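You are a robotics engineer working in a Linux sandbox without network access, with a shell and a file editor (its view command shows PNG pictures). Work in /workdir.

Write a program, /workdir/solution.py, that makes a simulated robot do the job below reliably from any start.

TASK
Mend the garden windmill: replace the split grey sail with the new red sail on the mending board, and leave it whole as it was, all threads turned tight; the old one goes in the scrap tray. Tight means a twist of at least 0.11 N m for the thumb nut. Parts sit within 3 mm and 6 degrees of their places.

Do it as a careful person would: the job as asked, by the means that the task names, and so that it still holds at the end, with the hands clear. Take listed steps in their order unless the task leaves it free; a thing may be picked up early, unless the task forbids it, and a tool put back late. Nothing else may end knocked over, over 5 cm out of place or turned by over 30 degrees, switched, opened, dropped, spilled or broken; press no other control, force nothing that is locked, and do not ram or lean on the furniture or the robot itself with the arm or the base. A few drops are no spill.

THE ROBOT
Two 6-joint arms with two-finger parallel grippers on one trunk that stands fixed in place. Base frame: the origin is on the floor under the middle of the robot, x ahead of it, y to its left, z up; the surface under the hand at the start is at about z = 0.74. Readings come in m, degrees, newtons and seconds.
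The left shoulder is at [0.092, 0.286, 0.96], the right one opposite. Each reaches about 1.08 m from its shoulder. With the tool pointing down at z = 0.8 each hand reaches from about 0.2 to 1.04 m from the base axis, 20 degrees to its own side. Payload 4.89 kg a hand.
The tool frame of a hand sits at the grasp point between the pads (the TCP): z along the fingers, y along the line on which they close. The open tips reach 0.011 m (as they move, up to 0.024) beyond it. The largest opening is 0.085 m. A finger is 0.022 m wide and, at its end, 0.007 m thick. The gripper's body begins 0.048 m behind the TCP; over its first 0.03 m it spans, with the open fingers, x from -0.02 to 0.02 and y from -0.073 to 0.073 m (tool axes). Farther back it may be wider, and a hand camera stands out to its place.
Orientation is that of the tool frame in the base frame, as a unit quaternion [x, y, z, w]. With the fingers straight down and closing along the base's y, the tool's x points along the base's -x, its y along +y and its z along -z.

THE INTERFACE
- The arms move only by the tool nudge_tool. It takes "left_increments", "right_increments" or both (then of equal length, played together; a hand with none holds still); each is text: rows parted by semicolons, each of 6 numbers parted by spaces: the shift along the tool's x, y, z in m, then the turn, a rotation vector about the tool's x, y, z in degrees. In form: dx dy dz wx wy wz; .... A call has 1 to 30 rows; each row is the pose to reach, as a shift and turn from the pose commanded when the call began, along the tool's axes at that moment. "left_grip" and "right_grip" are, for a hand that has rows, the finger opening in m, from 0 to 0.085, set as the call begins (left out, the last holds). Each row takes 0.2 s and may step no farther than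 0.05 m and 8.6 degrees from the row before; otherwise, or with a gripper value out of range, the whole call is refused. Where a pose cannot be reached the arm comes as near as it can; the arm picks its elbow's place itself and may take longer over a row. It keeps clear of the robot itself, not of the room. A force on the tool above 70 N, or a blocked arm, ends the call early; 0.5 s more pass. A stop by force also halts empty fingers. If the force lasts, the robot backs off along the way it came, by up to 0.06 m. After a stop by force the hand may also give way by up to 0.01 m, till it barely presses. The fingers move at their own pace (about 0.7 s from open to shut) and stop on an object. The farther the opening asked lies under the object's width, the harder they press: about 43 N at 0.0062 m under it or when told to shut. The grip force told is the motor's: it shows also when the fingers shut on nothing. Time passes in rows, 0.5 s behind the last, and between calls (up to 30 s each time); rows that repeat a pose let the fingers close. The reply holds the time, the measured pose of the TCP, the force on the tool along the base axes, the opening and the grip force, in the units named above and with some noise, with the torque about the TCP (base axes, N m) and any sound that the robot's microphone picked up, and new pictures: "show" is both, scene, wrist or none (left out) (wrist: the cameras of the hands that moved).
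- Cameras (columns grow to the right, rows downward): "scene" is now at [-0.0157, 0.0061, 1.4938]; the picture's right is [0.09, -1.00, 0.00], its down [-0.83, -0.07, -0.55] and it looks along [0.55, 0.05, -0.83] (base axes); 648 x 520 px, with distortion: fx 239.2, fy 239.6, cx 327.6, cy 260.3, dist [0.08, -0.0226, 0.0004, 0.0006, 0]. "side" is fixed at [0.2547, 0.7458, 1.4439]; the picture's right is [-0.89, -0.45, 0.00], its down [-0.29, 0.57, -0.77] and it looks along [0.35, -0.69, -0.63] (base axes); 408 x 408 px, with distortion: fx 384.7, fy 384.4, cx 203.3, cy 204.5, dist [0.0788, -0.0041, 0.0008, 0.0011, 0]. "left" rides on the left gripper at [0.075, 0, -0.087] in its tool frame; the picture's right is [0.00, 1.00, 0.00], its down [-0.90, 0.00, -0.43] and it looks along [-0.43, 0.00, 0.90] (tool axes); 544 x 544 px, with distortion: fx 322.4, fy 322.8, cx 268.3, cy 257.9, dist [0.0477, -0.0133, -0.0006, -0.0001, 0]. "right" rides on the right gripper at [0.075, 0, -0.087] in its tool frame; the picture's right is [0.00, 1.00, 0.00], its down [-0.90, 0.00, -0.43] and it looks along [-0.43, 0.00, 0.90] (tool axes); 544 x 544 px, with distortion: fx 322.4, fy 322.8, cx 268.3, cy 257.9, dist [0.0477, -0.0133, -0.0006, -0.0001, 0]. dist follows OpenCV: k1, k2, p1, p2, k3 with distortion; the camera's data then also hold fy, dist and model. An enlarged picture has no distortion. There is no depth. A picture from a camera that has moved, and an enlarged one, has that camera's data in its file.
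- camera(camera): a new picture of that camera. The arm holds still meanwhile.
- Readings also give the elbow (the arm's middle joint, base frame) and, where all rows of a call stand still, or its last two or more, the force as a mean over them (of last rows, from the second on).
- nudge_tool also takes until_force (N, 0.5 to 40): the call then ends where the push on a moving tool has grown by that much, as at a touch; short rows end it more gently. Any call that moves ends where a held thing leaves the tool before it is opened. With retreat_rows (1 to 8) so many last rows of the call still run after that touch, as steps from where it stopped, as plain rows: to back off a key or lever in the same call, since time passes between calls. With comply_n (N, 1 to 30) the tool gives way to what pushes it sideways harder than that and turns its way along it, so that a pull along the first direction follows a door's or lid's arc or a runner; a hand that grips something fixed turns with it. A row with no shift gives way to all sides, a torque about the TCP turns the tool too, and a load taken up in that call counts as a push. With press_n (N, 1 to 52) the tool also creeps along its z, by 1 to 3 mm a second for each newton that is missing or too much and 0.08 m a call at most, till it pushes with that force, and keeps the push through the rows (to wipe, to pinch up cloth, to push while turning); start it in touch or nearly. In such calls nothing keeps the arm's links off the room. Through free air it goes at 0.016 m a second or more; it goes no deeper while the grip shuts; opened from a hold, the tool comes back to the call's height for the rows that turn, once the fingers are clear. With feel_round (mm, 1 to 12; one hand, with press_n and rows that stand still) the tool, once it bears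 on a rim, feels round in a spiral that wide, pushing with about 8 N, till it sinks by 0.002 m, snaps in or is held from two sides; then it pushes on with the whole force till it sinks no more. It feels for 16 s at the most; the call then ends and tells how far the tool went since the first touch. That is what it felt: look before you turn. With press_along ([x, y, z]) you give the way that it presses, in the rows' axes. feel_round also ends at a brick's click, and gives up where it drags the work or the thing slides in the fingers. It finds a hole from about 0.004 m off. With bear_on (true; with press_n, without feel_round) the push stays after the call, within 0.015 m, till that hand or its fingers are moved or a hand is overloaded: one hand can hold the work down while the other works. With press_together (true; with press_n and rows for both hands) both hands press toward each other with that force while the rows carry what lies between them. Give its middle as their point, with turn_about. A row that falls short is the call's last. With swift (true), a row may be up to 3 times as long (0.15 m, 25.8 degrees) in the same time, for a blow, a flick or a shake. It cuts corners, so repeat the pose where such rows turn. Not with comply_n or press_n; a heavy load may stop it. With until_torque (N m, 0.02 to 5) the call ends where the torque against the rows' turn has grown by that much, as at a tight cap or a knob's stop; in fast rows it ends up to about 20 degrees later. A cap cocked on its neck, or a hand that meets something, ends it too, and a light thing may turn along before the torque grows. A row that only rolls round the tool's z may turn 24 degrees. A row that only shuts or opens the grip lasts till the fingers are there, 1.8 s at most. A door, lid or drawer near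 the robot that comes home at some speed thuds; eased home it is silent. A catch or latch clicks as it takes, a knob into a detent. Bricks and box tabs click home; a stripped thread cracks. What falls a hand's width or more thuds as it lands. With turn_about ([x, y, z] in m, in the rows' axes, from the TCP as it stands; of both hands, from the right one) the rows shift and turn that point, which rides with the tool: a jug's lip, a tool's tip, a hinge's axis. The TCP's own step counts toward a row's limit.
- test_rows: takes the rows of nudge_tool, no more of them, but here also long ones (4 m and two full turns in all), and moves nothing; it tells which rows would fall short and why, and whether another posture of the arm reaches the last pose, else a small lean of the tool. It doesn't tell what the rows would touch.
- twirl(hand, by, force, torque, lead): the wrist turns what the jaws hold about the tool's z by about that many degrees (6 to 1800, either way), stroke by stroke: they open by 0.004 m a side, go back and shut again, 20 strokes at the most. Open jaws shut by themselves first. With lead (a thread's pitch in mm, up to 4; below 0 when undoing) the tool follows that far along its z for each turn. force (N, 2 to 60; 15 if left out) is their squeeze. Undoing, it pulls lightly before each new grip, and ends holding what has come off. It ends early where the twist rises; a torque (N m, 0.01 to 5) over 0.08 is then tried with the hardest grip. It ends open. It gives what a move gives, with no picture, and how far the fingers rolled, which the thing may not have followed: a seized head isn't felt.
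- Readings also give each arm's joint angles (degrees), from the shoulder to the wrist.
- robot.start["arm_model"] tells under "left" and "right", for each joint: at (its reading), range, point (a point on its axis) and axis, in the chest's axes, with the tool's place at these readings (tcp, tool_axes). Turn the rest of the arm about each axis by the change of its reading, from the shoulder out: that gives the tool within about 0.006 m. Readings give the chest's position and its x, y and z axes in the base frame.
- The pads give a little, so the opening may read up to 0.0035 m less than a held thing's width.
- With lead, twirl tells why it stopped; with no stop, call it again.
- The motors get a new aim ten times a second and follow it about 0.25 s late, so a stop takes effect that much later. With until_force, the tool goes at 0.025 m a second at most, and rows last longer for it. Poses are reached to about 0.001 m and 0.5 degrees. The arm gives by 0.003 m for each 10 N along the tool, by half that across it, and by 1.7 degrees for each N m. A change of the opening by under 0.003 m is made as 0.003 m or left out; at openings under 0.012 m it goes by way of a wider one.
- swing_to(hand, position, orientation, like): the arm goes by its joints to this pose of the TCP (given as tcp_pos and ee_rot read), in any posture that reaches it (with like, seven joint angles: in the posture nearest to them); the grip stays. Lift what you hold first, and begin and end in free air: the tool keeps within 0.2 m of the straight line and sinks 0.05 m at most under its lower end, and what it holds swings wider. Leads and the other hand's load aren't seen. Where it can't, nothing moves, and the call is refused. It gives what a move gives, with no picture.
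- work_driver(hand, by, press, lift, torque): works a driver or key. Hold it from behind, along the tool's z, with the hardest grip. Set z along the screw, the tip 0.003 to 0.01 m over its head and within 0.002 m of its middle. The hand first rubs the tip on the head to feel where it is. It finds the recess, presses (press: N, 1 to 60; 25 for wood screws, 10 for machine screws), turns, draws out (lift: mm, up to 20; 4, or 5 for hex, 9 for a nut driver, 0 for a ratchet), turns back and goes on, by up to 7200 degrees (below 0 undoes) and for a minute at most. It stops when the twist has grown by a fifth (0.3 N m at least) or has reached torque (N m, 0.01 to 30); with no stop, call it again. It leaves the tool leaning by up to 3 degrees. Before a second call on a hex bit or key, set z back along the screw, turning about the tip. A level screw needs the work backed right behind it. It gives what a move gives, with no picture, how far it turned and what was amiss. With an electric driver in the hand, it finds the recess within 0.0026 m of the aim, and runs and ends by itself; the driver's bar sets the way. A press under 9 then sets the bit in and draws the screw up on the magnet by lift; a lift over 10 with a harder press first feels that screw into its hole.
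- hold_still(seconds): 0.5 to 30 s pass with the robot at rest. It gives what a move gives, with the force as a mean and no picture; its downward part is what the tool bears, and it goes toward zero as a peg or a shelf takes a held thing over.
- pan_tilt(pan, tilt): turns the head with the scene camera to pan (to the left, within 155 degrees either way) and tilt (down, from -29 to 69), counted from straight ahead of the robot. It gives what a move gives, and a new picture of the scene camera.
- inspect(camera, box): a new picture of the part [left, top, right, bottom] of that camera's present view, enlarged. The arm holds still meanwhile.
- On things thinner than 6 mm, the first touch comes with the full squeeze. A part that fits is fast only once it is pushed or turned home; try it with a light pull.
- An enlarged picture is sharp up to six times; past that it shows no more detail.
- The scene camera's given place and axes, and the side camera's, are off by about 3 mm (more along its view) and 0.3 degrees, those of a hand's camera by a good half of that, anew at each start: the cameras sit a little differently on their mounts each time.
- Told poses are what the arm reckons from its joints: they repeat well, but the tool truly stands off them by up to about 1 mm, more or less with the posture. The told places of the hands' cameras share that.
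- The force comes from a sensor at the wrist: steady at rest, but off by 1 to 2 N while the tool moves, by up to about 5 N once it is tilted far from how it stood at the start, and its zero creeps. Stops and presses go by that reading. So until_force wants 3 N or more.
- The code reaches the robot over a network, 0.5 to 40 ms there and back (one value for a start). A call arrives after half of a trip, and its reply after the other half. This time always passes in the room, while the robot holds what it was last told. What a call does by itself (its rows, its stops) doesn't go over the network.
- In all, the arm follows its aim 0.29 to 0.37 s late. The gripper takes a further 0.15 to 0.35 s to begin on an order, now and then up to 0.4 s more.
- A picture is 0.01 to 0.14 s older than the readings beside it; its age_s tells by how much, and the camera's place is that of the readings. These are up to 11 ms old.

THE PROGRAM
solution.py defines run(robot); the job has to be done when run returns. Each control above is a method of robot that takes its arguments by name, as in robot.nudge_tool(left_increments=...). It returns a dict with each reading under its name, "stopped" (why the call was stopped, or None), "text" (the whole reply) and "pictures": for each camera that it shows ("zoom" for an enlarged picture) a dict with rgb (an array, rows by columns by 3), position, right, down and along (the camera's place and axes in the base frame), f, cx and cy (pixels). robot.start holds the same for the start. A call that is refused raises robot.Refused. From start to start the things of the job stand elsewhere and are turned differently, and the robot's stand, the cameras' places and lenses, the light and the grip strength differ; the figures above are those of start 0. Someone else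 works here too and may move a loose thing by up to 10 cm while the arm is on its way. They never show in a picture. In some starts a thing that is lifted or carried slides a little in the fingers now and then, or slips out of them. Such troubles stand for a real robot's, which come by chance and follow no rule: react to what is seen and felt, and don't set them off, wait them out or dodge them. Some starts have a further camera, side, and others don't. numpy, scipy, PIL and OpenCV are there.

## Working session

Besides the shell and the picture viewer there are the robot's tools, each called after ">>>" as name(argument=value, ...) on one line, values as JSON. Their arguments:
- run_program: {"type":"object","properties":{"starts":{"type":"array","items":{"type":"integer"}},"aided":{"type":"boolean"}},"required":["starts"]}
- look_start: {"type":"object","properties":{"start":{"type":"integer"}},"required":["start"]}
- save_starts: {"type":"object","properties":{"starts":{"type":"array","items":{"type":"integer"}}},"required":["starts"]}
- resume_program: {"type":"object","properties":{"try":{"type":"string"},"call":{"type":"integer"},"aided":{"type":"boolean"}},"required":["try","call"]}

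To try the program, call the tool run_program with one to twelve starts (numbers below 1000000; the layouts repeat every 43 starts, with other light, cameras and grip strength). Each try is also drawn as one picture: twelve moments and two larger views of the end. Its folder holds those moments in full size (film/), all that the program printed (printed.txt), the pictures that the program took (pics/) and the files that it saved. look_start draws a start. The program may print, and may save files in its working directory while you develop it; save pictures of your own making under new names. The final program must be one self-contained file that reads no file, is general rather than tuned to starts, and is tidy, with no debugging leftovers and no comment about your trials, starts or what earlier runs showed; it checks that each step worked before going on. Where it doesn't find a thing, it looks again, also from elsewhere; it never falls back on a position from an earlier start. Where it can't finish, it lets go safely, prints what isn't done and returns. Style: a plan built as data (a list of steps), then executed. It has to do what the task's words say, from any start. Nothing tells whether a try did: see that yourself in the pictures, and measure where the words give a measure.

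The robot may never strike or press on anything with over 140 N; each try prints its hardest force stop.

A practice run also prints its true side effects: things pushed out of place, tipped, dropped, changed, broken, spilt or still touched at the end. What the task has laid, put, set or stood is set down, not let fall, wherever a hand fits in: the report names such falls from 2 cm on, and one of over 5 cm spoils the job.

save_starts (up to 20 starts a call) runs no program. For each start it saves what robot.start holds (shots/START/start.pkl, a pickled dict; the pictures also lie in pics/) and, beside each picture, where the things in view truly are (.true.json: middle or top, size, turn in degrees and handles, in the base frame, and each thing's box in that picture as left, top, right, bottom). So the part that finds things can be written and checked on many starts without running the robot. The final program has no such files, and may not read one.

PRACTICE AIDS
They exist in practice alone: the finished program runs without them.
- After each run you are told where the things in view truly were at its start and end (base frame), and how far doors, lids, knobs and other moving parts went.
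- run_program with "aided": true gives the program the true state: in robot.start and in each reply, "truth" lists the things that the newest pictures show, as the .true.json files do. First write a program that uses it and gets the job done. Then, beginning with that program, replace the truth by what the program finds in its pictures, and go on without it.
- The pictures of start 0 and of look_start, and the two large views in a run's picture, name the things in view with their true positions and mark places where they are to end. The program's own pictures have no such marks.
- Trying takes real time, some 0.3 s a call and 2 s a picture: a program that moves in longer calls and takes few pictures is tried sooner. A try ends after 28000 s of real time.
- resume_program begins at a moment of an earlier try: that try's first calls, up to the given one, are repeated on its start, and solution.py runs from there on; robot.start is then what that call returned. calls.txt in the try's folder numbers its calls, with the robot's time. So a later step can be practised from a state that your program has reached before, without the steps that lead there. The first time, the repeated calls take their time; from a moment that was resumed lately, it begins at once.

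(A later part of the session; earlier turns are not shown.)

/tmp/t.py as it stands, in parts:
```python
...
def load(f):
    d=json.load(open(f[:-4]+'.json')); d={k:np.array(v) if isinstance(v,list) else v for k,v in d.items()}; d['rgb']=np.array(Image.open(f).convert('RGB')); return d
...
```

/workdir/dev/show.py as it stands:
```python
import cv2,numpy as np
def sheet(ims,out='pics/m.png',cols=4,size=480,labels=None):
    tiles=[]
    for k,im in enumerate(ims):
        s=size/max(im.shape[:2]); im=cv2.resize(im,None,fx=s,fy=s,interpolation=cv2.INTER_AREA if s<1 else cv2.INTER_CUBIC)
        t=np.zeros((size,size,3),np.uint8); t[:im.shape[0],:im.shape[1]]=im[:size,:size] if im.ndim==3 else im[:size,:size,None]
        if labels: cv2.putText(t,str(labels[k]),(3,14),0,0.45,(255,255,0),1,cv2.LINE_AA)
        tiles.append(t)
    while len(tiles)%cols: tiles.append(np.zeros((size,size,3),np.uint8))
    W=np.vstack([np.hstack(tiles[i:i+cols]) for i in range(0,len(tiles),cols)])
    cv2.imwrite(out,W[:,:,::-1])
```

```bash
cd /workdir && cat src/30_vision.py src/40_arm.py
```

```text
# ---------------------------------------------------------------- finding shapes in pictures

def camera_pose(picture):
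    return frame([picture["right"], picture["down"], picture["along"]], picture["position"])


class View:
    """An enlarged (so undistorted) picture, with the known things that may hide parts of it."""

    def __init__(self, picture, offset=(0, 0, 0), screens=()):
        self.pose = camera_pose(picture) @ shift(*offset)
        self.f, self.centre = picture["f"], np.array([picture["cx"], picture["cy"]])
        self.screens = list(screens)
        rgb = picture["rgb"].astype(np.float32)
        self.extent = np.array(rgb.shape[1::-1]) - 1
        self.levels = [np.log(cv2.GaussianBlur(rgb, (0, 0), blur) + 12) for blur in (1.0, 2.0, 4.0)]
        red, green, blue = np.moveaxis(self.levels[0], 2, 0)
        self.tints = np.array([tint(red - green, green - blue, green) for tint in TINTS.values()])

    def project(self, points):
        """Pixels of points, and the pixels per metre there."""
        local = carry(inverse(self.pose), points)
        scale = self.f / np.maximum(local[..., 2:], 0.01)
        return local[..., :2] * scale + self.centre, scale

    def on_level(self, pixels, z):
        """Where the sight lines through pixels meet the height z."""
        flat = (np.asarray(pixels, float) - self.centre) / self.f
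        rays = np.concatenate([flat, np.ones_like(flat[..., :1])], axis=-1) @ self.pose[:3, :3].T
        return place(self.pose) + rays * (z - self.pose[2, 3]) / np.minimum(rays[..., 2:], -1e-3)

    def shows(self, points):
        """Which points lie in the picture and behind no screen."""
        pixels = self.project(points)[0]
        shown = np.all((pixels > 3) & (pixels < self.extent - 3), axis=1)
        for shape, pose in self.screens:
            eye, local = carry(inverse(pose), place(self.pose)), carry(inverse(pose), points)
            for solid in shape.solids:
                shown &= solid.crossing(eye, local) >= 1
        return shown

    def tint_at(self, tints, pixels):
        spot = np.clip(np.rint(pixels), 0, self.extent).astype(int)
        return self.tints[tints, spot[..., 1], spot[..., 0]]

    def edges_of(self, shape, pose):
        """The shape's visible edge points in the room, with their outward normals, tints and outline flags."""
        points, across, tints, outline = shape.seen_from(carry(inverse(pose), place(self.pose)))
        points, across = carry(pose, points), across @ pose[:3, :3].T
        shown = self.shows(points)
        return points[shown], across[shown], tints[shown], outline[shown]

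    def contrast(self, pixels, normals, half):
        """The change of colour across pixels (rows of places), over half pixels to either side."""
        image = self.levels[int(half > 2) + int(half > 4)]
        along = 1.5 * half * normals[..., ::-1] * (1, -1)
        change = 0
        for side, aside in itertools.product((1, -1), (1, 0, -1)):
            spot = (pixels + side * half * normals + aside * along).astype(np.float32)
            change = change + side * cv2.remap(image, spot, None, cv2.INTER_LINEAR, borderMode=cv2.BORDER_REPLICATE)
        return np.linalg.norm(change, axis=-1) / 3

    def likeness(self, pixels, normals, tints, outline, half):
        """How well the colours on both sides of pixels suit edges of these tints."""
        inner = self.tint_at(tints, pixels - half * normals)
        outer = self.tint_at(tints, pixels + half * normals)
        return np.where(outline, inner * (1 - np.where(VIVID[tints], 0.9, 0.3) * outer), 0.6 * np.maximum(inner, outer))

    def match(self, edges, reach):
        """For each edge point the way to the best picture edge within reach (m), and that edge's worth."""
        points, across, tints, outline = edges
        pixels, scale = self.project(points)
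        normals = across @ self.pose[:3, :2]
        stretch = np.linalg.norm(normals, axis=1)
        normals = (normals / stretch[:, None])[:, None]
        span = max(reach * float(scale.mean()), 3.0)
        offsets = np.linspace(-span, span, 25)
        half = max(1.2, span / 12)
        spots = pixels[:, None] + offsets[:, None] * normals
        contrast = self.contrast(spots, normals, half)
        worth = contrast / (contrast + 0.1) * self.likeness(spots, normals, tints[:, None], outline[:, None], half + 2)
        before, peak, after = contrast[:, :-2], contrast[:, 1:-1], contrast[:, 2:]
        worth = worth[:, 1:-1] * ((peak >= before) & (peak >= after))
        best = np.arange(len(points)), np.argmax(worth * np.exp(-(offsets[1:-1] / span) ** 2), axis=1)
        fine = 0.5 * (before - after)[best] / np.minimum((before + after - 2 * peak)[best], -1e-6)
        found = offsets[1:-1][best[1]] + np.clip(fine, -1, 1) * span / 12
        return found * stretch / scale[:, 0], worth[best], span / float(scale.mean())


def fit(shape, pose, views, reaches=(4, 2.5, 1.5, 1, 0.6, 0.6), upright=False, calibrate=False):
    """Draws the shape's edges onto those in the views, searching within each reach (mm) in turn.

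    With calibrate, the views' common camera is also shifted on its mount.
    """
    for reach in reaches:
        middle = carry(pose, shape.middle)
        rows, gaps, worths, spans = [], [], [], []
        for view in views:
            edges = view.edges_of(shape, pose)
            if len(edges[0]) > 5:
                gap, worth, span = view.match(edges, reach * MM)
                rows.append(np.hstack([edges[1], np.cross(edges[0] - middle, edges[1]) / shape.size,
                                       -edges[1] @ view.pose[:3, :3] * calibrate]))
                gaps.append(gap), worths.append(worth ** 2), spans.append(np.full(len(gap), span))
        if not rows:
            break
        rows, gaps, worths, spans = (np.concatenate(parts) for parts in (rows, gaps, worths, spans))
        damping = np.diag([0.01] * 3 + [1e6 if upright else 0.01] * 2 + [0.01] * 4)
        step = np.zeros(9)
        for width in (1.0, 0.5, 0.3, 0.2, 0.2):
            weighted = rows.T * (worths / (1 + ((gaps - rows @ step) / (width * spans)) ** 2) ** 2)
            step = np.linalg.solve(weighted @ rows + damping, weighted @ gaps)
        pose = shift(*(middle + step[:3])) @ turn(np.degrees(step[3:6] / shape.size)) @ shift(*-middle) @ pose
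        if calibrate:
            for view in views:
                view.pose = view.pose @ shift(*step[6:])
    return pose


def agreement(shape, pose, views, slack=0.5):
    """The share of the shape's edges that the views show within slack (mm); the worst view counts."""
    shares = []
    for view in views:
        edges = view.edges_of(shape, pose)
        if len(edges[0]) < 20:
            return 0.0
        worth = view.match(edges, slack * MM)[1]
        outline = edges[3]
        shares.append(np.average(ramp(worth / np.where(outline, 1, 0.6), 0.15, 0.4), weights=0.4 + 0.6 * outline))
    return float(min(shares))


# ---------------------------------------------------------------- one arm

class Trouble(Exception):
    """A step did not go as planned; it may be tried again after a new look."""


class Arm:
    """Kinematics, readings and moves of one arm."""

    def __init__(self, robot, side):
        self.robot, self.side = robot, side
        start = robot.start
        model = start["arm_model"][side]
        chest = frame(start["chest axes"], start["chest position"])
        self.live = [i for i, (low, high) in enumerate(model["range"]) if high > low]
        self.zero = np.array(model["at"])[self.live]
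        self.limits = np.array(model["range"])[self.live]
        self.pivots = carry(chest, model["point"])[self.live]
        self.axes = unit((np.array(model["axis"]) @ chest[:3, :3].T)[self.live])
        self.zero_pose = chest @ frame(model["tool_axes"], model["tcp"])
        self.note(start)
        self.aim = self.pose.copy()
        picture = start["pictures"][side]
        self.lens = picture
        self.mount = inverse(self.pose) @ camera_pose(picture)
        self.lens_offset = np.zeros(3)

    def note(self, reply):
        side = self.side + "_"
        self.pose = shift(*reply[side + "tcp_pos"])
        self.pose[:3, :3] = Rotation.from_quat(reply[side + "ee_rot"]).as_matrix()
        self.force = np.array(reply.get(side + "mean force", reply[side + "ft_force"]), float)
        self.moment = np.array(reply[side + "moment"], float)
        self.gap = reply[side + "finger_gap"]
        self.squeeze = reply[side + "grasp_force"]
        self.joints = np.array(reply[side + "joint angles"], float)[self.live]

    def forward(self, joints):
        """The tool's pose, and a point and the direction of each joint's axis."""
        chain, pivots, axes = np.eye(4), [], []
        for pivot, axis, angle in zip(self.pivots, self.axes, joints - self.zero):
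            pivots.append(carry(chain, pivot))
            axes.append(chain[:3, :3] @ axis)
            step = turn(axis, angle)
            step[:3, 3] = pivot - step[:3, :3] @ pivot
            chain = chain @ step
        return chain @ self.zero_pose, np.array(pivots), np.array(axes)

    def solve(self, target):
        """Joint angles for a pose in the arm's usual posture, well inside all limits, or None."""
        joints = self.zero.copy()
        for _ in range(30):
            pose, pivots, axes = self.forward(joints)
            roll = heading(pose[:3, :2].T @ target[:3, 0]) * np.sign(axes[5] @ pose[:3, 2])
            if abs(roll) > 30:
                joints[5] += roll
                continue
            twist = cv2.Rodrigues(target[:3, :3] @ pose[:3, :3].T)[0].ravel()
            error = np.r_[place(target) - place(pose), 0.3 * twist]
            if np.linalg.norm(error) < 0.5 * MM:
                joints[5] = wrapped(joints[5])
                inside = np.all((joints > self.limits[:, 0] + 5) & (joints < self.limits[:, 1] - 5))
                return joints if inside and joints[2] > 14 and 20 < joints[4] < 160 else None
            jacobian = np.vstack([np.cross(axes, place(pose) - pivots).T, 0.3 * axes.T])
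            step = np.degrees(jacobian.T @ np.linalg.solve(jacobian @ jacobian.T + 1e-4 * np.eye(6), error))
            joints += step * min(1.0, 25 / np.abs(step).max())
        return None

    def play(self, poses, grip=None, **options):
        """Runs through poses, one a row. Gives the reason of an early stop, or None."""
        for first in range(0, len(poses), 30):
            batch = poses[first:first + 30]
            steps = [inverse(self.aim) @ pose for pose in batch]
            rows = "; ".join(" ".join("%.5f" % v for v in (*place(s), *rotation_vector(s))) for s in steps)
            order = {self.side + "_increments": rows, **options}
            if grip is not None:
                order[self.side + "_grip"] = float(np.clip(grip, 0, 0.085))
            reply = self.robot.nudge_tool(**order)
            self.note(reply)
            self.aim = self.pose.copy() if reply["stopped"] else batch[-1]
            if reply["stopped"]:
                return reply["stopped"]
        return None

    def leg(self, start, end, pace):
        """Rows along a straight line that ease in and out; the wrist turns the way its joints allow."""
        between = inverse(start) @ end
        spin = rotation_vector(between)
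        facing = lambda s: start @ turn(spin, s)
        if np.linalg.norm(spin) > 5:
            first, last = self.solve(start), self.solve(end)
            first = self.joints if first is None else first
            if last is None:
                raise Trouble("the %s arm cannot reach where it should go" % self.side)
            miss = [rotation_vector(inverse(self.forward(q)[0]) @ pose) for q, pose in ((first, start), (last, end))]
            facing = lambda s: self.forward(first + s * (last - first))[0] @ turn((1 - s) * miss[0] + s * miss[1])
        marks = [facing(s) for s in np.linspace(0, 1, 9)]
        swing = 8 * max(np.linalg.norm(rotation_vector(inverse(a) @ b)) for a, b in zip(marks, marks[1:]))
        count = max(1, math.ceil(max(distance(start, end) / pace, swing / 8.0)))
        speeds = [1.0] * count if count < 3 else [0.5] + [1.0] * (count - 1) + [0.6, 0.2]
        shares = np.cumsum(speeds) / sum(speeds)
        return [moved_to(facing(s), (1 - s) * place(start) + s * place(end)) for s in shares[:-1]] + [end]

    def go(self, *targets, grip=None, pace=45 * MM):
        """Moves through free air by way of the targets, reckoning from where the tool is measured to be."""
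        self.aim = self.pose.copy()
        rows = []
        for start, end in zip((self.aim,) + targets, targets):
            rows += self.leg(start, end, pace)
        stopped = self.play(rows + rows[-1:], grip)
        if stopped:
            raise Trouble("the %s arm was stopped: %s" % (self.side, stopped))
        if distance(self.pose, targets[-1]) > 8 * MM:
            raise Trouble("the %s arm fell short of its aim" % self.side)
```

```bash
cd /workdir && cat dev/lib.py dev/g1.py dev/shapefit.py dev/mont.py; nproc; free -g
```

```text
import glob,pickle,sys,os,time
sys.path.insert(0,'/workdir/dev')
for f in sorted(glob.glob('/workdir/src/*.py')):
    exec(compile(open(f).read(),f,'exec'))
from show import sheet
np.set_printoptions(precision=2,suppress=True,linewidth=200)
def overlay(view,rgb,items,up=2):
    im=cv2.resize(rgb,None,fx=up,fy=up,interpolation=cv2.INTER_CUBIC).copy()
    for shape,pose in items:
        p,a,t,o=view.edges_of(shape,pose)
        for u,oo in zip(view.project(p)[0],o):
            cv2.circle(im,tuple(int(round(x*16)) for x in ((u+0.5)*up-0.5)),24,(0,255,255) if oo else (0,80,255),-1,cv2.LINE_AA,4)
    return im

import pickle
def truth(r,name): return [t for t in r['truth'] if t['name']==name]
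def run(robot):
    L,A=Arm(robot,'left'),Arm(robot,'right'); log=[]
    hub=np.array(truth(robot.start,'windmill hub')[0]['centre']); 
    red=[t for t in truth(robot.start,'red sail') if t['centre'][2]<0.8][0]
    def snap(name,cam,lens,t,size,tag,arm=None):
        v=carry(inverse(cam),t); u=v[:2]/v[2]*lens['f']+[lens['cx'],lens['cy']]; h=size/v[2]*lens['f']/2
        H,W=lens['rgb'].shape[:2]; hx=min(h*W/H,W/2); h=min(h,H/2)
        u=np.clip(u,[hx,h],[W-hx,H-h])
        r=robot.inspect(camera=name,box=[int(u[0]-hx),int(u[1]-h),int(u[0]+hx),int(u[1]+h)])
        log.append(dict(tag=tag,cam=name,pic=r['pictures']['zoom'],truth=r.get('truth'),tool=None if arm is None else arm.pose,gap=None if arm is None else arm.gap))
    def look(arm,t,d,yaw,pitch,size,tag):
        for back in (0,0.03,0.06,0.09):
            T=tool_down(yaw,pitch); T=moved_to(T,t-(T@arm.mount)[:3,2]*d-T[:3,:3]@place(arm.mount))
            T=shift(*(-back*unit((place(T)-arm.pivots[0])*[1,1,0])))@T
            if arm.solve(T) is not None: break
        else: print('no view',tag,yaw,pitch); return
        arm.go(T); print(tag,np.round((place(arm.pose)-place(T))*1e3,1),np.round(rotation_vector(inverse(T)@arm.pose),2),arm.joints,np.round(arm.solve(T),1))
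        snap(arm.side,arm.pose@arm.mount,arm.lens,t,size,tag,arm)
    A.go(moved_to(tool_down(0),[0.5,-0.5,1.05]))
    top=hub+[0,0,0.04]
    for yaw,pitch in ((-100,0),(20,25),(80,0)): look(L,top,0.2,yaw,pitch,0.11,'mill')
    L.go(moved_to(tool_down(0),[0.5,0.55,1.05]))
    sc=robot.start['pictures']['scene']
    snap('scene',camera_pose(sc),sc,hub+[0,-0.05,-0.04],0.55,'scene')
    snap('scene',camera_pose(sc),sc,hub+[-0.02,-0.2,-0.04],0.3,'scene2')
    for yaw,pitch in ((-30,0),(45,25),(120,0)): look(A,top,0.2,yaw,pitch,0.11,'mill')
    c=np.array(red['centre'])
    look(A,c,0.28,0,-15,0.35,'redwide')
    for yaw,pitch in ((-60,0),(90,0)): look(A,c,0.2,yaw,pitch,0.15,'red')
    look(A,np.array(truth(robot.start,'scrap tray')[0]['centre']),0.3,0,-5,0.4,'tray')
    pickle.dump(log,open('log.pkl','wb'))
from scipy.spatial import cKDTree
def shapefit(build,par,sets,free=None,iters=6,reaches=(2.5,2,1.5,1,0.7,0.6),upright=False):
    """sets: list of [pose, views]"""
    names=free or list(par); par=dict(par)
    for reach in reaches:
        S=build(**par)
        for s in sets: s[0]=fit(S,s[0],s[1],(reach,reach),upright=upright)
        D=[build(**{**par,n:par[n]+0.05}) for n in names]
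        J=[];G=[];W=[]
        for k,(T,vs) in enumerate(sets):
            for v in vs:
                e=v.edges_of(S,T); gap,w,span=v.match(e,reach*MM)
                j=np.zeros((len(gap),len(names)+6*len(sets)))
                for i,d in enumerate(D):
                    e2=v.edges_of(d,T); idx=cKDTree(np.c_[e2[0],e2[1]*0.005]).query(np.c_[e[0],e[1]*0.005])[1]
                    j[:,i]=np.clip(((e2[0][idx]-e[0])*e[1]).sum(1)/0.05/MM,-2,2)
                j[:,len(names)+6*k:len(names)+6*k+6]=np.c_[e[1],np.cross(e[0]-carry(T,S.middle),e[1])/S.size]
                J.append(j);G.append(gap/MM);W.append(w**2)
        J=np.vstack(J);G=np.concatenate(G);W=np.concatenate(W);x=np.zeros(J.shape[1])
        for width in (1,0.5,0.3,0.3):
            A=J.T*(W/(1+((G-J@x)/(width*reach))**2)**2); x=np.linalg.solve(A@J+0.05*np.eye(len(x)),A@G)
        for i,n in enumerate(names): par[n]+=x[i]
    S=build(**par)
    for s in sets: s[0]=fit(S,s[0],s[1],(0.6,0.5),upright=upright)
    print({k:round(float(v),2) for k,v in par.items()},[round(agreement(S,T,vs),2) for T,vs in sets])
    return par,S
def tr(e,name): return [t for t in e['truth'] if t['name']==name]
import sys
from PIL import Image, ImageDraw
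def mont(files,out='pics/m.png',cols=3,size=None):
    ims=[Image.open(f).convert('RGB') for f in files]
    if size: ims=[i.resize((size,int(size*i.height/i.width)),Image.LANCZOS) for i in ims]
    w=max(i.width for i in ims);h=max(i.height for i in ims)
    W=Image.new('RGB',(w*min(cols,len(ims)),h*((len(ims)+cols-1)//cols)))
    for k,(i,f) in enumerate(zip(ims,files)):
        ImageDraw.Draw(i).text((2,2),'/'.join(f.split('/')[-3:]),fill='yellow')
        W.paste(i,((k%cols)*w,(k//cols)*h))
    W.save(out)
if __name__=='__main__':
    mont(sys.argv[3:],cols=int(sys.argv[1]),size=int(sys.argv[2]))
2
               total        used        free      shared  buff/cache   available
Mem:               3           0           3           0           0           3
Swap:              0           0           0
```

View /workdir/start0/pics/000_scene.png

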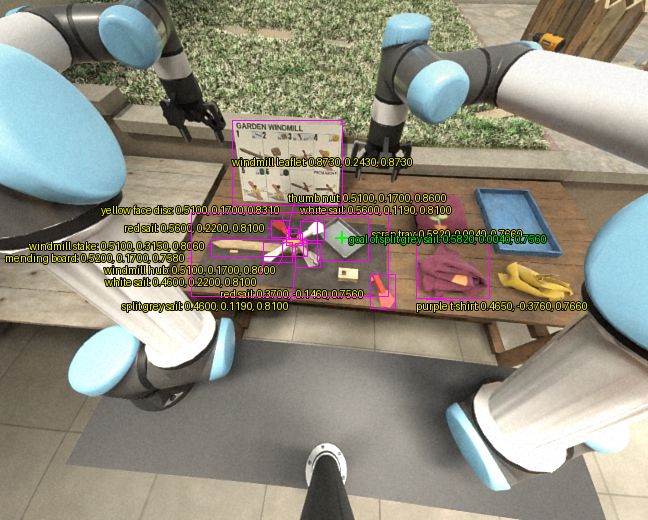

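```bash
cd /workdir && cat dev/show.py; ls runs/008_start0 runs/008_start0/pics; python3 - <<'E'
import pickle
s=pickle.load(open('shots/0/start.pkl','rb'))
print(s.keys())
print(s['text'][:3000] if 'text' in s else '')
import pprint
pprint.pprint(s['arm_model'])
E
cat shots/0/pics/000_scene.true.json | head -c 3000; ls shots/0 shots/0/pics
```

```text
import cv2,numpy as np
def sheet(ims,out='pics/m.png',cols=4,size=480,labels=None):
    tiles=[]
    for k,im in enumerate(ims):
        s=size/max(im.shape[:2]); im=cv2.resize(im,None,fx=s,fy=s,interpolation=cv2.INTER_AREA if s<1 else cv2.INTER_CUBIC)
        t=np.zeros((size,size,3),np.uint8); t[:im.shape[0],:im.shape[1]]=im[:size,:size] if im.ndim==3 else im[:size,:size,None]
        if labels: cv2.putText(t,str(labels[k]),(3,14),0,0.45,(255,255,0),1,cv2.LINE_AA)
        tiles.append(t)
    while len(tiles)%cols: tiles.append(np.zeros((size,size,3),np.uint8))
    W=np.vstack([np.hstack(tiles[i:i+cols]) for i in range(0,len(tiles),cols)])
    cv2.imwrite(out,W[:,:,::-1])
runs/008_start0:
calls.txt
film
film.png
log.pkl
pics
printed.txt
solution.py

runs/008_start0/pics:
000_left.json
000_left.png
000_right.json
000_right.png
000_scene.json
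000_scene.png
000_side.json
000_side.png
004_zoom.json
004_zoom.png
006_zoom.json
006_zoom.png
009_zoom.json
009_zoom.png
011_zoom.json
011_zoom.png
012_zoom.json
012_zoom.png
015_zoom.json
015_zoom.png
017_zoom.json
017_zoom.png
020_zoom.json
020_zoom.png
022_zoom.json
022_zoom.png
025_zoom.json
025_zoom.png
028_zoom.json
028_zoom.png
030_zoom.json
030_zoom.png
dict_keys(['stopped', 'text', 'clock', 'left_tcp_pos', 'left_ee_rot', 'left_ft_force', 'left_moment', 'left_finger_gap', 'left_grasp_force', 'left_joint angles', 'left_elbow', 'right_tcp_pos', 'right_ee_rot', 'right_ft_force', 'right_moment', 'right_finger_gap', 'right_grasp_force', 'right_joint angles', 'right_elbow', 'chest position', 'chest axes', 'head pan, tilt', 'pictures', 'arm_model'])
clock: 0.0
left_tcp_pos: [0.6345, 0.4192, 1.098]
left_ee_rot: [0.0, 1.0, 0.0, 0.0]
left_ft_force: [0.0, 0.0, 0.0]
left_moment: [0.0, 0.0, 0.0]
left_finger_gap: 0.0851
left_grasp_force: 0.1
left_joint angles: [-13.4, 9.3, 0.0, 86.4, 95.7, 90.0, -13.4]
left_elbow: [0.128, 0.4289, 1.379]
right_tcp_pos: [0.5556, -0.075, 1.0733]
right_ee_rot: [0.001, 1.0, 0.001, 0.001]
right_ft_force: [0.0, 0.0, 0.0]
right_moment: [0.0, 0.0, 0.0]
right_finger_gap: 0.0851
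right_grasp_force: 0.0
right_joint angles: [22.0, 13.7, 0.0, 84.7, 98.5, 90.0, 22.1]
right_elbow: [0.1511, -0.376, 1.3731]
chest position: [0.0, -0.0, 0.9599]
chest axes: [[1.0, -0.0002, 0.0], [0.0002, 1.0, 0.0], [0.0, 0.0, 1.0]]
head pan, tilt: [4.9, 56.5]
{'left': {'at': [-13.41, 9.29, 0.0, 86.44, 95.73, 90.0, -13.43],
          'axis': [[0.0, 0.0, -1.0],
                   [-0.232, 0.9727, 0.0],
                   [0.0, 0.0, 0.0],
                   [-0.232, 0.9727, 0.0],
                   [0.232, -0.9727, 0.0],
                   [0.9727, 0.232, 0.0],
                   [0.0, 0.0, 1.0]],
          'point': [[0.06, 0.42, 0.0],
                    [0.092, 0.2858, 0.0],
                    [0.092, 0.2858, 0.0],
                    [0.1284, 0.4291, 0.4194],
                    [0.5078, 0.5196, 0.3803],
                    [0.5373, 0.3961, 0.3803],
                    [0.6345, 0.4193, 0.2803]],
          'range': [[-170.0, 170.0],
                    [-95.0, 112.0],
                    [0.0, 0.0],
                    [2.0, 164.0],
                    [-66.0, 273.0],
                    [-170.0, 170.0],
                    [-175.0, 175.0]],
          'slides': [False, False, False, False, False, False, False],
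          'tcp': [0.6345, 0.4192, 0.1382],
          'tool_axes': [[-1.0, 0.0002, 0.0],
                        [0.0002, 1.0, 0.0],
                        [0.0, 0.0, -1.0]]},
 'right': {'at': [22.02, 13.72, 0.0, 84.74, 98.53, 89.95, 22.08],
           'axis': [[0.0, 0.0, 1.0],
                    [-0.3749, 0.9271, 0.0],
                    [0.0, 0.0, 0.0],
                    [-0.3749, 0.9271, 0.0],
                    [0.3749, -0.9271, 0.0],
                    [-0.9271, -0.3749, -0.0013],
                    [0.0009, 0.0012, -1.0]],
           'point': [[0.06, -0.42, 0.0],
                     [0.0083, -0.2921, 0.0],
                     [0.0083, -0.2921, 0.0],
                     [0.1508, -0.3757, 0.4129],
                     [0.5103, -0.2304, 0.3552],
                     [0.4627, -0.1126, 0.3552],
                     [0.5555, -0.075, 0.2553]],
           'range': [[-170.0, 170.0],
                     [-95.0, 112.0],
                     [0.0, 0.0],
                     [2.0, 164.0],
                     [-66.0, 273.0],
                     [-170.0, 170.0],
                     [-175.0, 175.0]],
           'slides': [False, False, False, False, False, False, False],
           'tcp': [0.5556, -0.0749, 0.1133],
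           'tool_axes': [[-1.0, 0.001, -0.0009],
                         [0.001, 1.0, 0.0012],
                         [0.0009, 0.0012, -1.0]]}}
{"time_s": 0.0, "things": [{"name": "windmill hub", "centre": [0.51, 0.17, 0.8], "size": [0.064, 0.064, 0.024], "yaw": -45.0, "tilt": 0, "foot_top_z": [0.788, 0.812], "box": [282, 239, 307, 256]}, {"name": "white sail", "centre": [0.56, 0.119, 0.81], "size": [0.118, 0.048, 0.036], "yaw": -45.0, "tilt": 3, "foot_top_z": [0.79, 0.831], "box": [300, 221, 324, 240]}, {"name": "red sail", "centre": [0.56, 0.22, 0.81], "size": [0.118, 0.048, 0.036], "yaw": 45.0, "tilt": 3, "foot_top_z": [0.79, 0.831], "box": [271, 220, 289, 237]}, {"name": "white sail", "centre": [0.46, 0.22, 0.81], "size": [0.118, 0.048, 0.036], "yaw": 135.0, "tilt": 3, "foot_top_z": [0.79, 0.831], "box": [263, 242, 292, 262]}, {"name": "red sail", "centre": [0.37, -0.146, 0.756], "size": [0.118, 0.048, 0.036], "yaw": -151.0, "tilt": 21, "foot_top_z": [0.717, 0.795], "box": [370, 274, 395, 308]}, {"name": "yellow face disc", "centre": [0.51, 0.17, 0.831], "size": [0.054, 0.054, 0.012], "yaw": -90.0, "tilt": 0, "foot_top_z": [0.825, 0.837], "box": [286, 233, 302, 245]}, {"name": "green spacer bead", "centre": [0.51, 0.17, 0.844], "size": [0.022, 0.022, 0.014], "yaw": -90.0, "tilt": 0, "foot_top_z": [0.837, 0.851]}, {"name": "thumb nut", "centre": [0.51, 0.17, 0.86], "size": [0.032, 0.032, 0.017], "yaw": -90.0, "tilt": 0, "foot_top_z": [0.851, 0.868], "box": [288, 228, 298, 238]}, {"name": "split grey sail", "centre": [0.46, 0.119, 0.81], "size": [0.118, 0.048, 0.036], "yaw": -135.0, "tilt": 3, "foot_top_z": [0.79, 0.831], "box": [295, 243, 320, 267]}, {"name": "scrap tray inside", "top": [0.582, 0.004, 0.756], "size": [0.16, 0.11], "yaw": -134.0}, {"name": "scrap tray",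 "centre": [0.582, 0.004, 0.766], "size": [0.17, 0.12, 0.028], "yaw": -134.0, "tilt": 0, "foot_top_z": [0.752, 0.78], "box": [317, 216, 368, 261]}, {"name": "windmill stake", "centre": [0.51, 0.315, 0.806], "size": [0.35, 0.04, 0.108], "yaw": -90.0, "tilt": 0, "foot_top_z": [0.752, 0.86], "box": [211, 239, 303, 256]}, {"name": "windmill leaflet", "centre": [0.873, 0.243, 0.873], "size": [0.42, 0.193, 0.265], "yaw": -88.0, "tilt": 0, "foot_top_z": [0.74, 1.005], "box": [232, 120, 342, 205]}, {"name": "mending board", "centre": [0.52, 0.17, 0.758], "size": [0.68, 0.32, 0.036], "yaw": -90.0, "tilt": 0, "foot_top_z": [0.74, 0.776], "box": [191, 212, 388, 296]}, {"name": "purple t-shirt", "centre": [0.465, -0.376, 0.766], "corners": [[0.605, -0.39, 0.746], [0.418, -0.267, 0.747], [0.374, -0.327, 0.75], [0.439, -0.492, 0.76]], "top_z": 0.822, "own_corners": [[0.377, -0.329, 0.742], [0.493, -0.447, 0.742], [0.512, -0.425, 0.756], [0.443, -0.302, 0.741]], "lies_open": 0.2, "neck": [0.572, -0.441, 0.748], "box": [416, 243, 489, 298]}]}shots/0:
pics
start.pkl

shots/0/pics:
000_left.json
000_left.png
000_left.true.json
000_right.json
000_right.png
000_right.true.json
000_scene.json
000_scene.png
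000_scene.true.json
000_side.json
000_side.png
000_side.true.json
```

```bash
cd /workdir && python3 - <<'E'
exec(open('dev/lib.py').read())
L=pickle.load(open('runs/008_start0/log.pkl','rb'))
sheet([e['pic']['rgb'] for e in L],cols=4,size=440,labels=[e['tag']+' '+e['cam'] for e in L])
for e in L: print(e['tag'],e['pic']['rgb'].shape,e['pic']['f'])
E
```

```text
mill (544, 544, 3) 988.6
mill (544, 544, 3) 994.2
mill (544, 544, 3) 988.6
scene (520, 648, 3) 865.5
scene2 (520, 648, 3) 1541.7
mill (544, 544, 3) 983.2
mill (544, 544, 3) 990.1
mill (544, 544, 3) 988.6
redwide (544, 544, 3) 443.8
red (544, 544, 3) 732.4
red (544, 544, 3) 729.4
tray (544, 544, 3) 415.1
```

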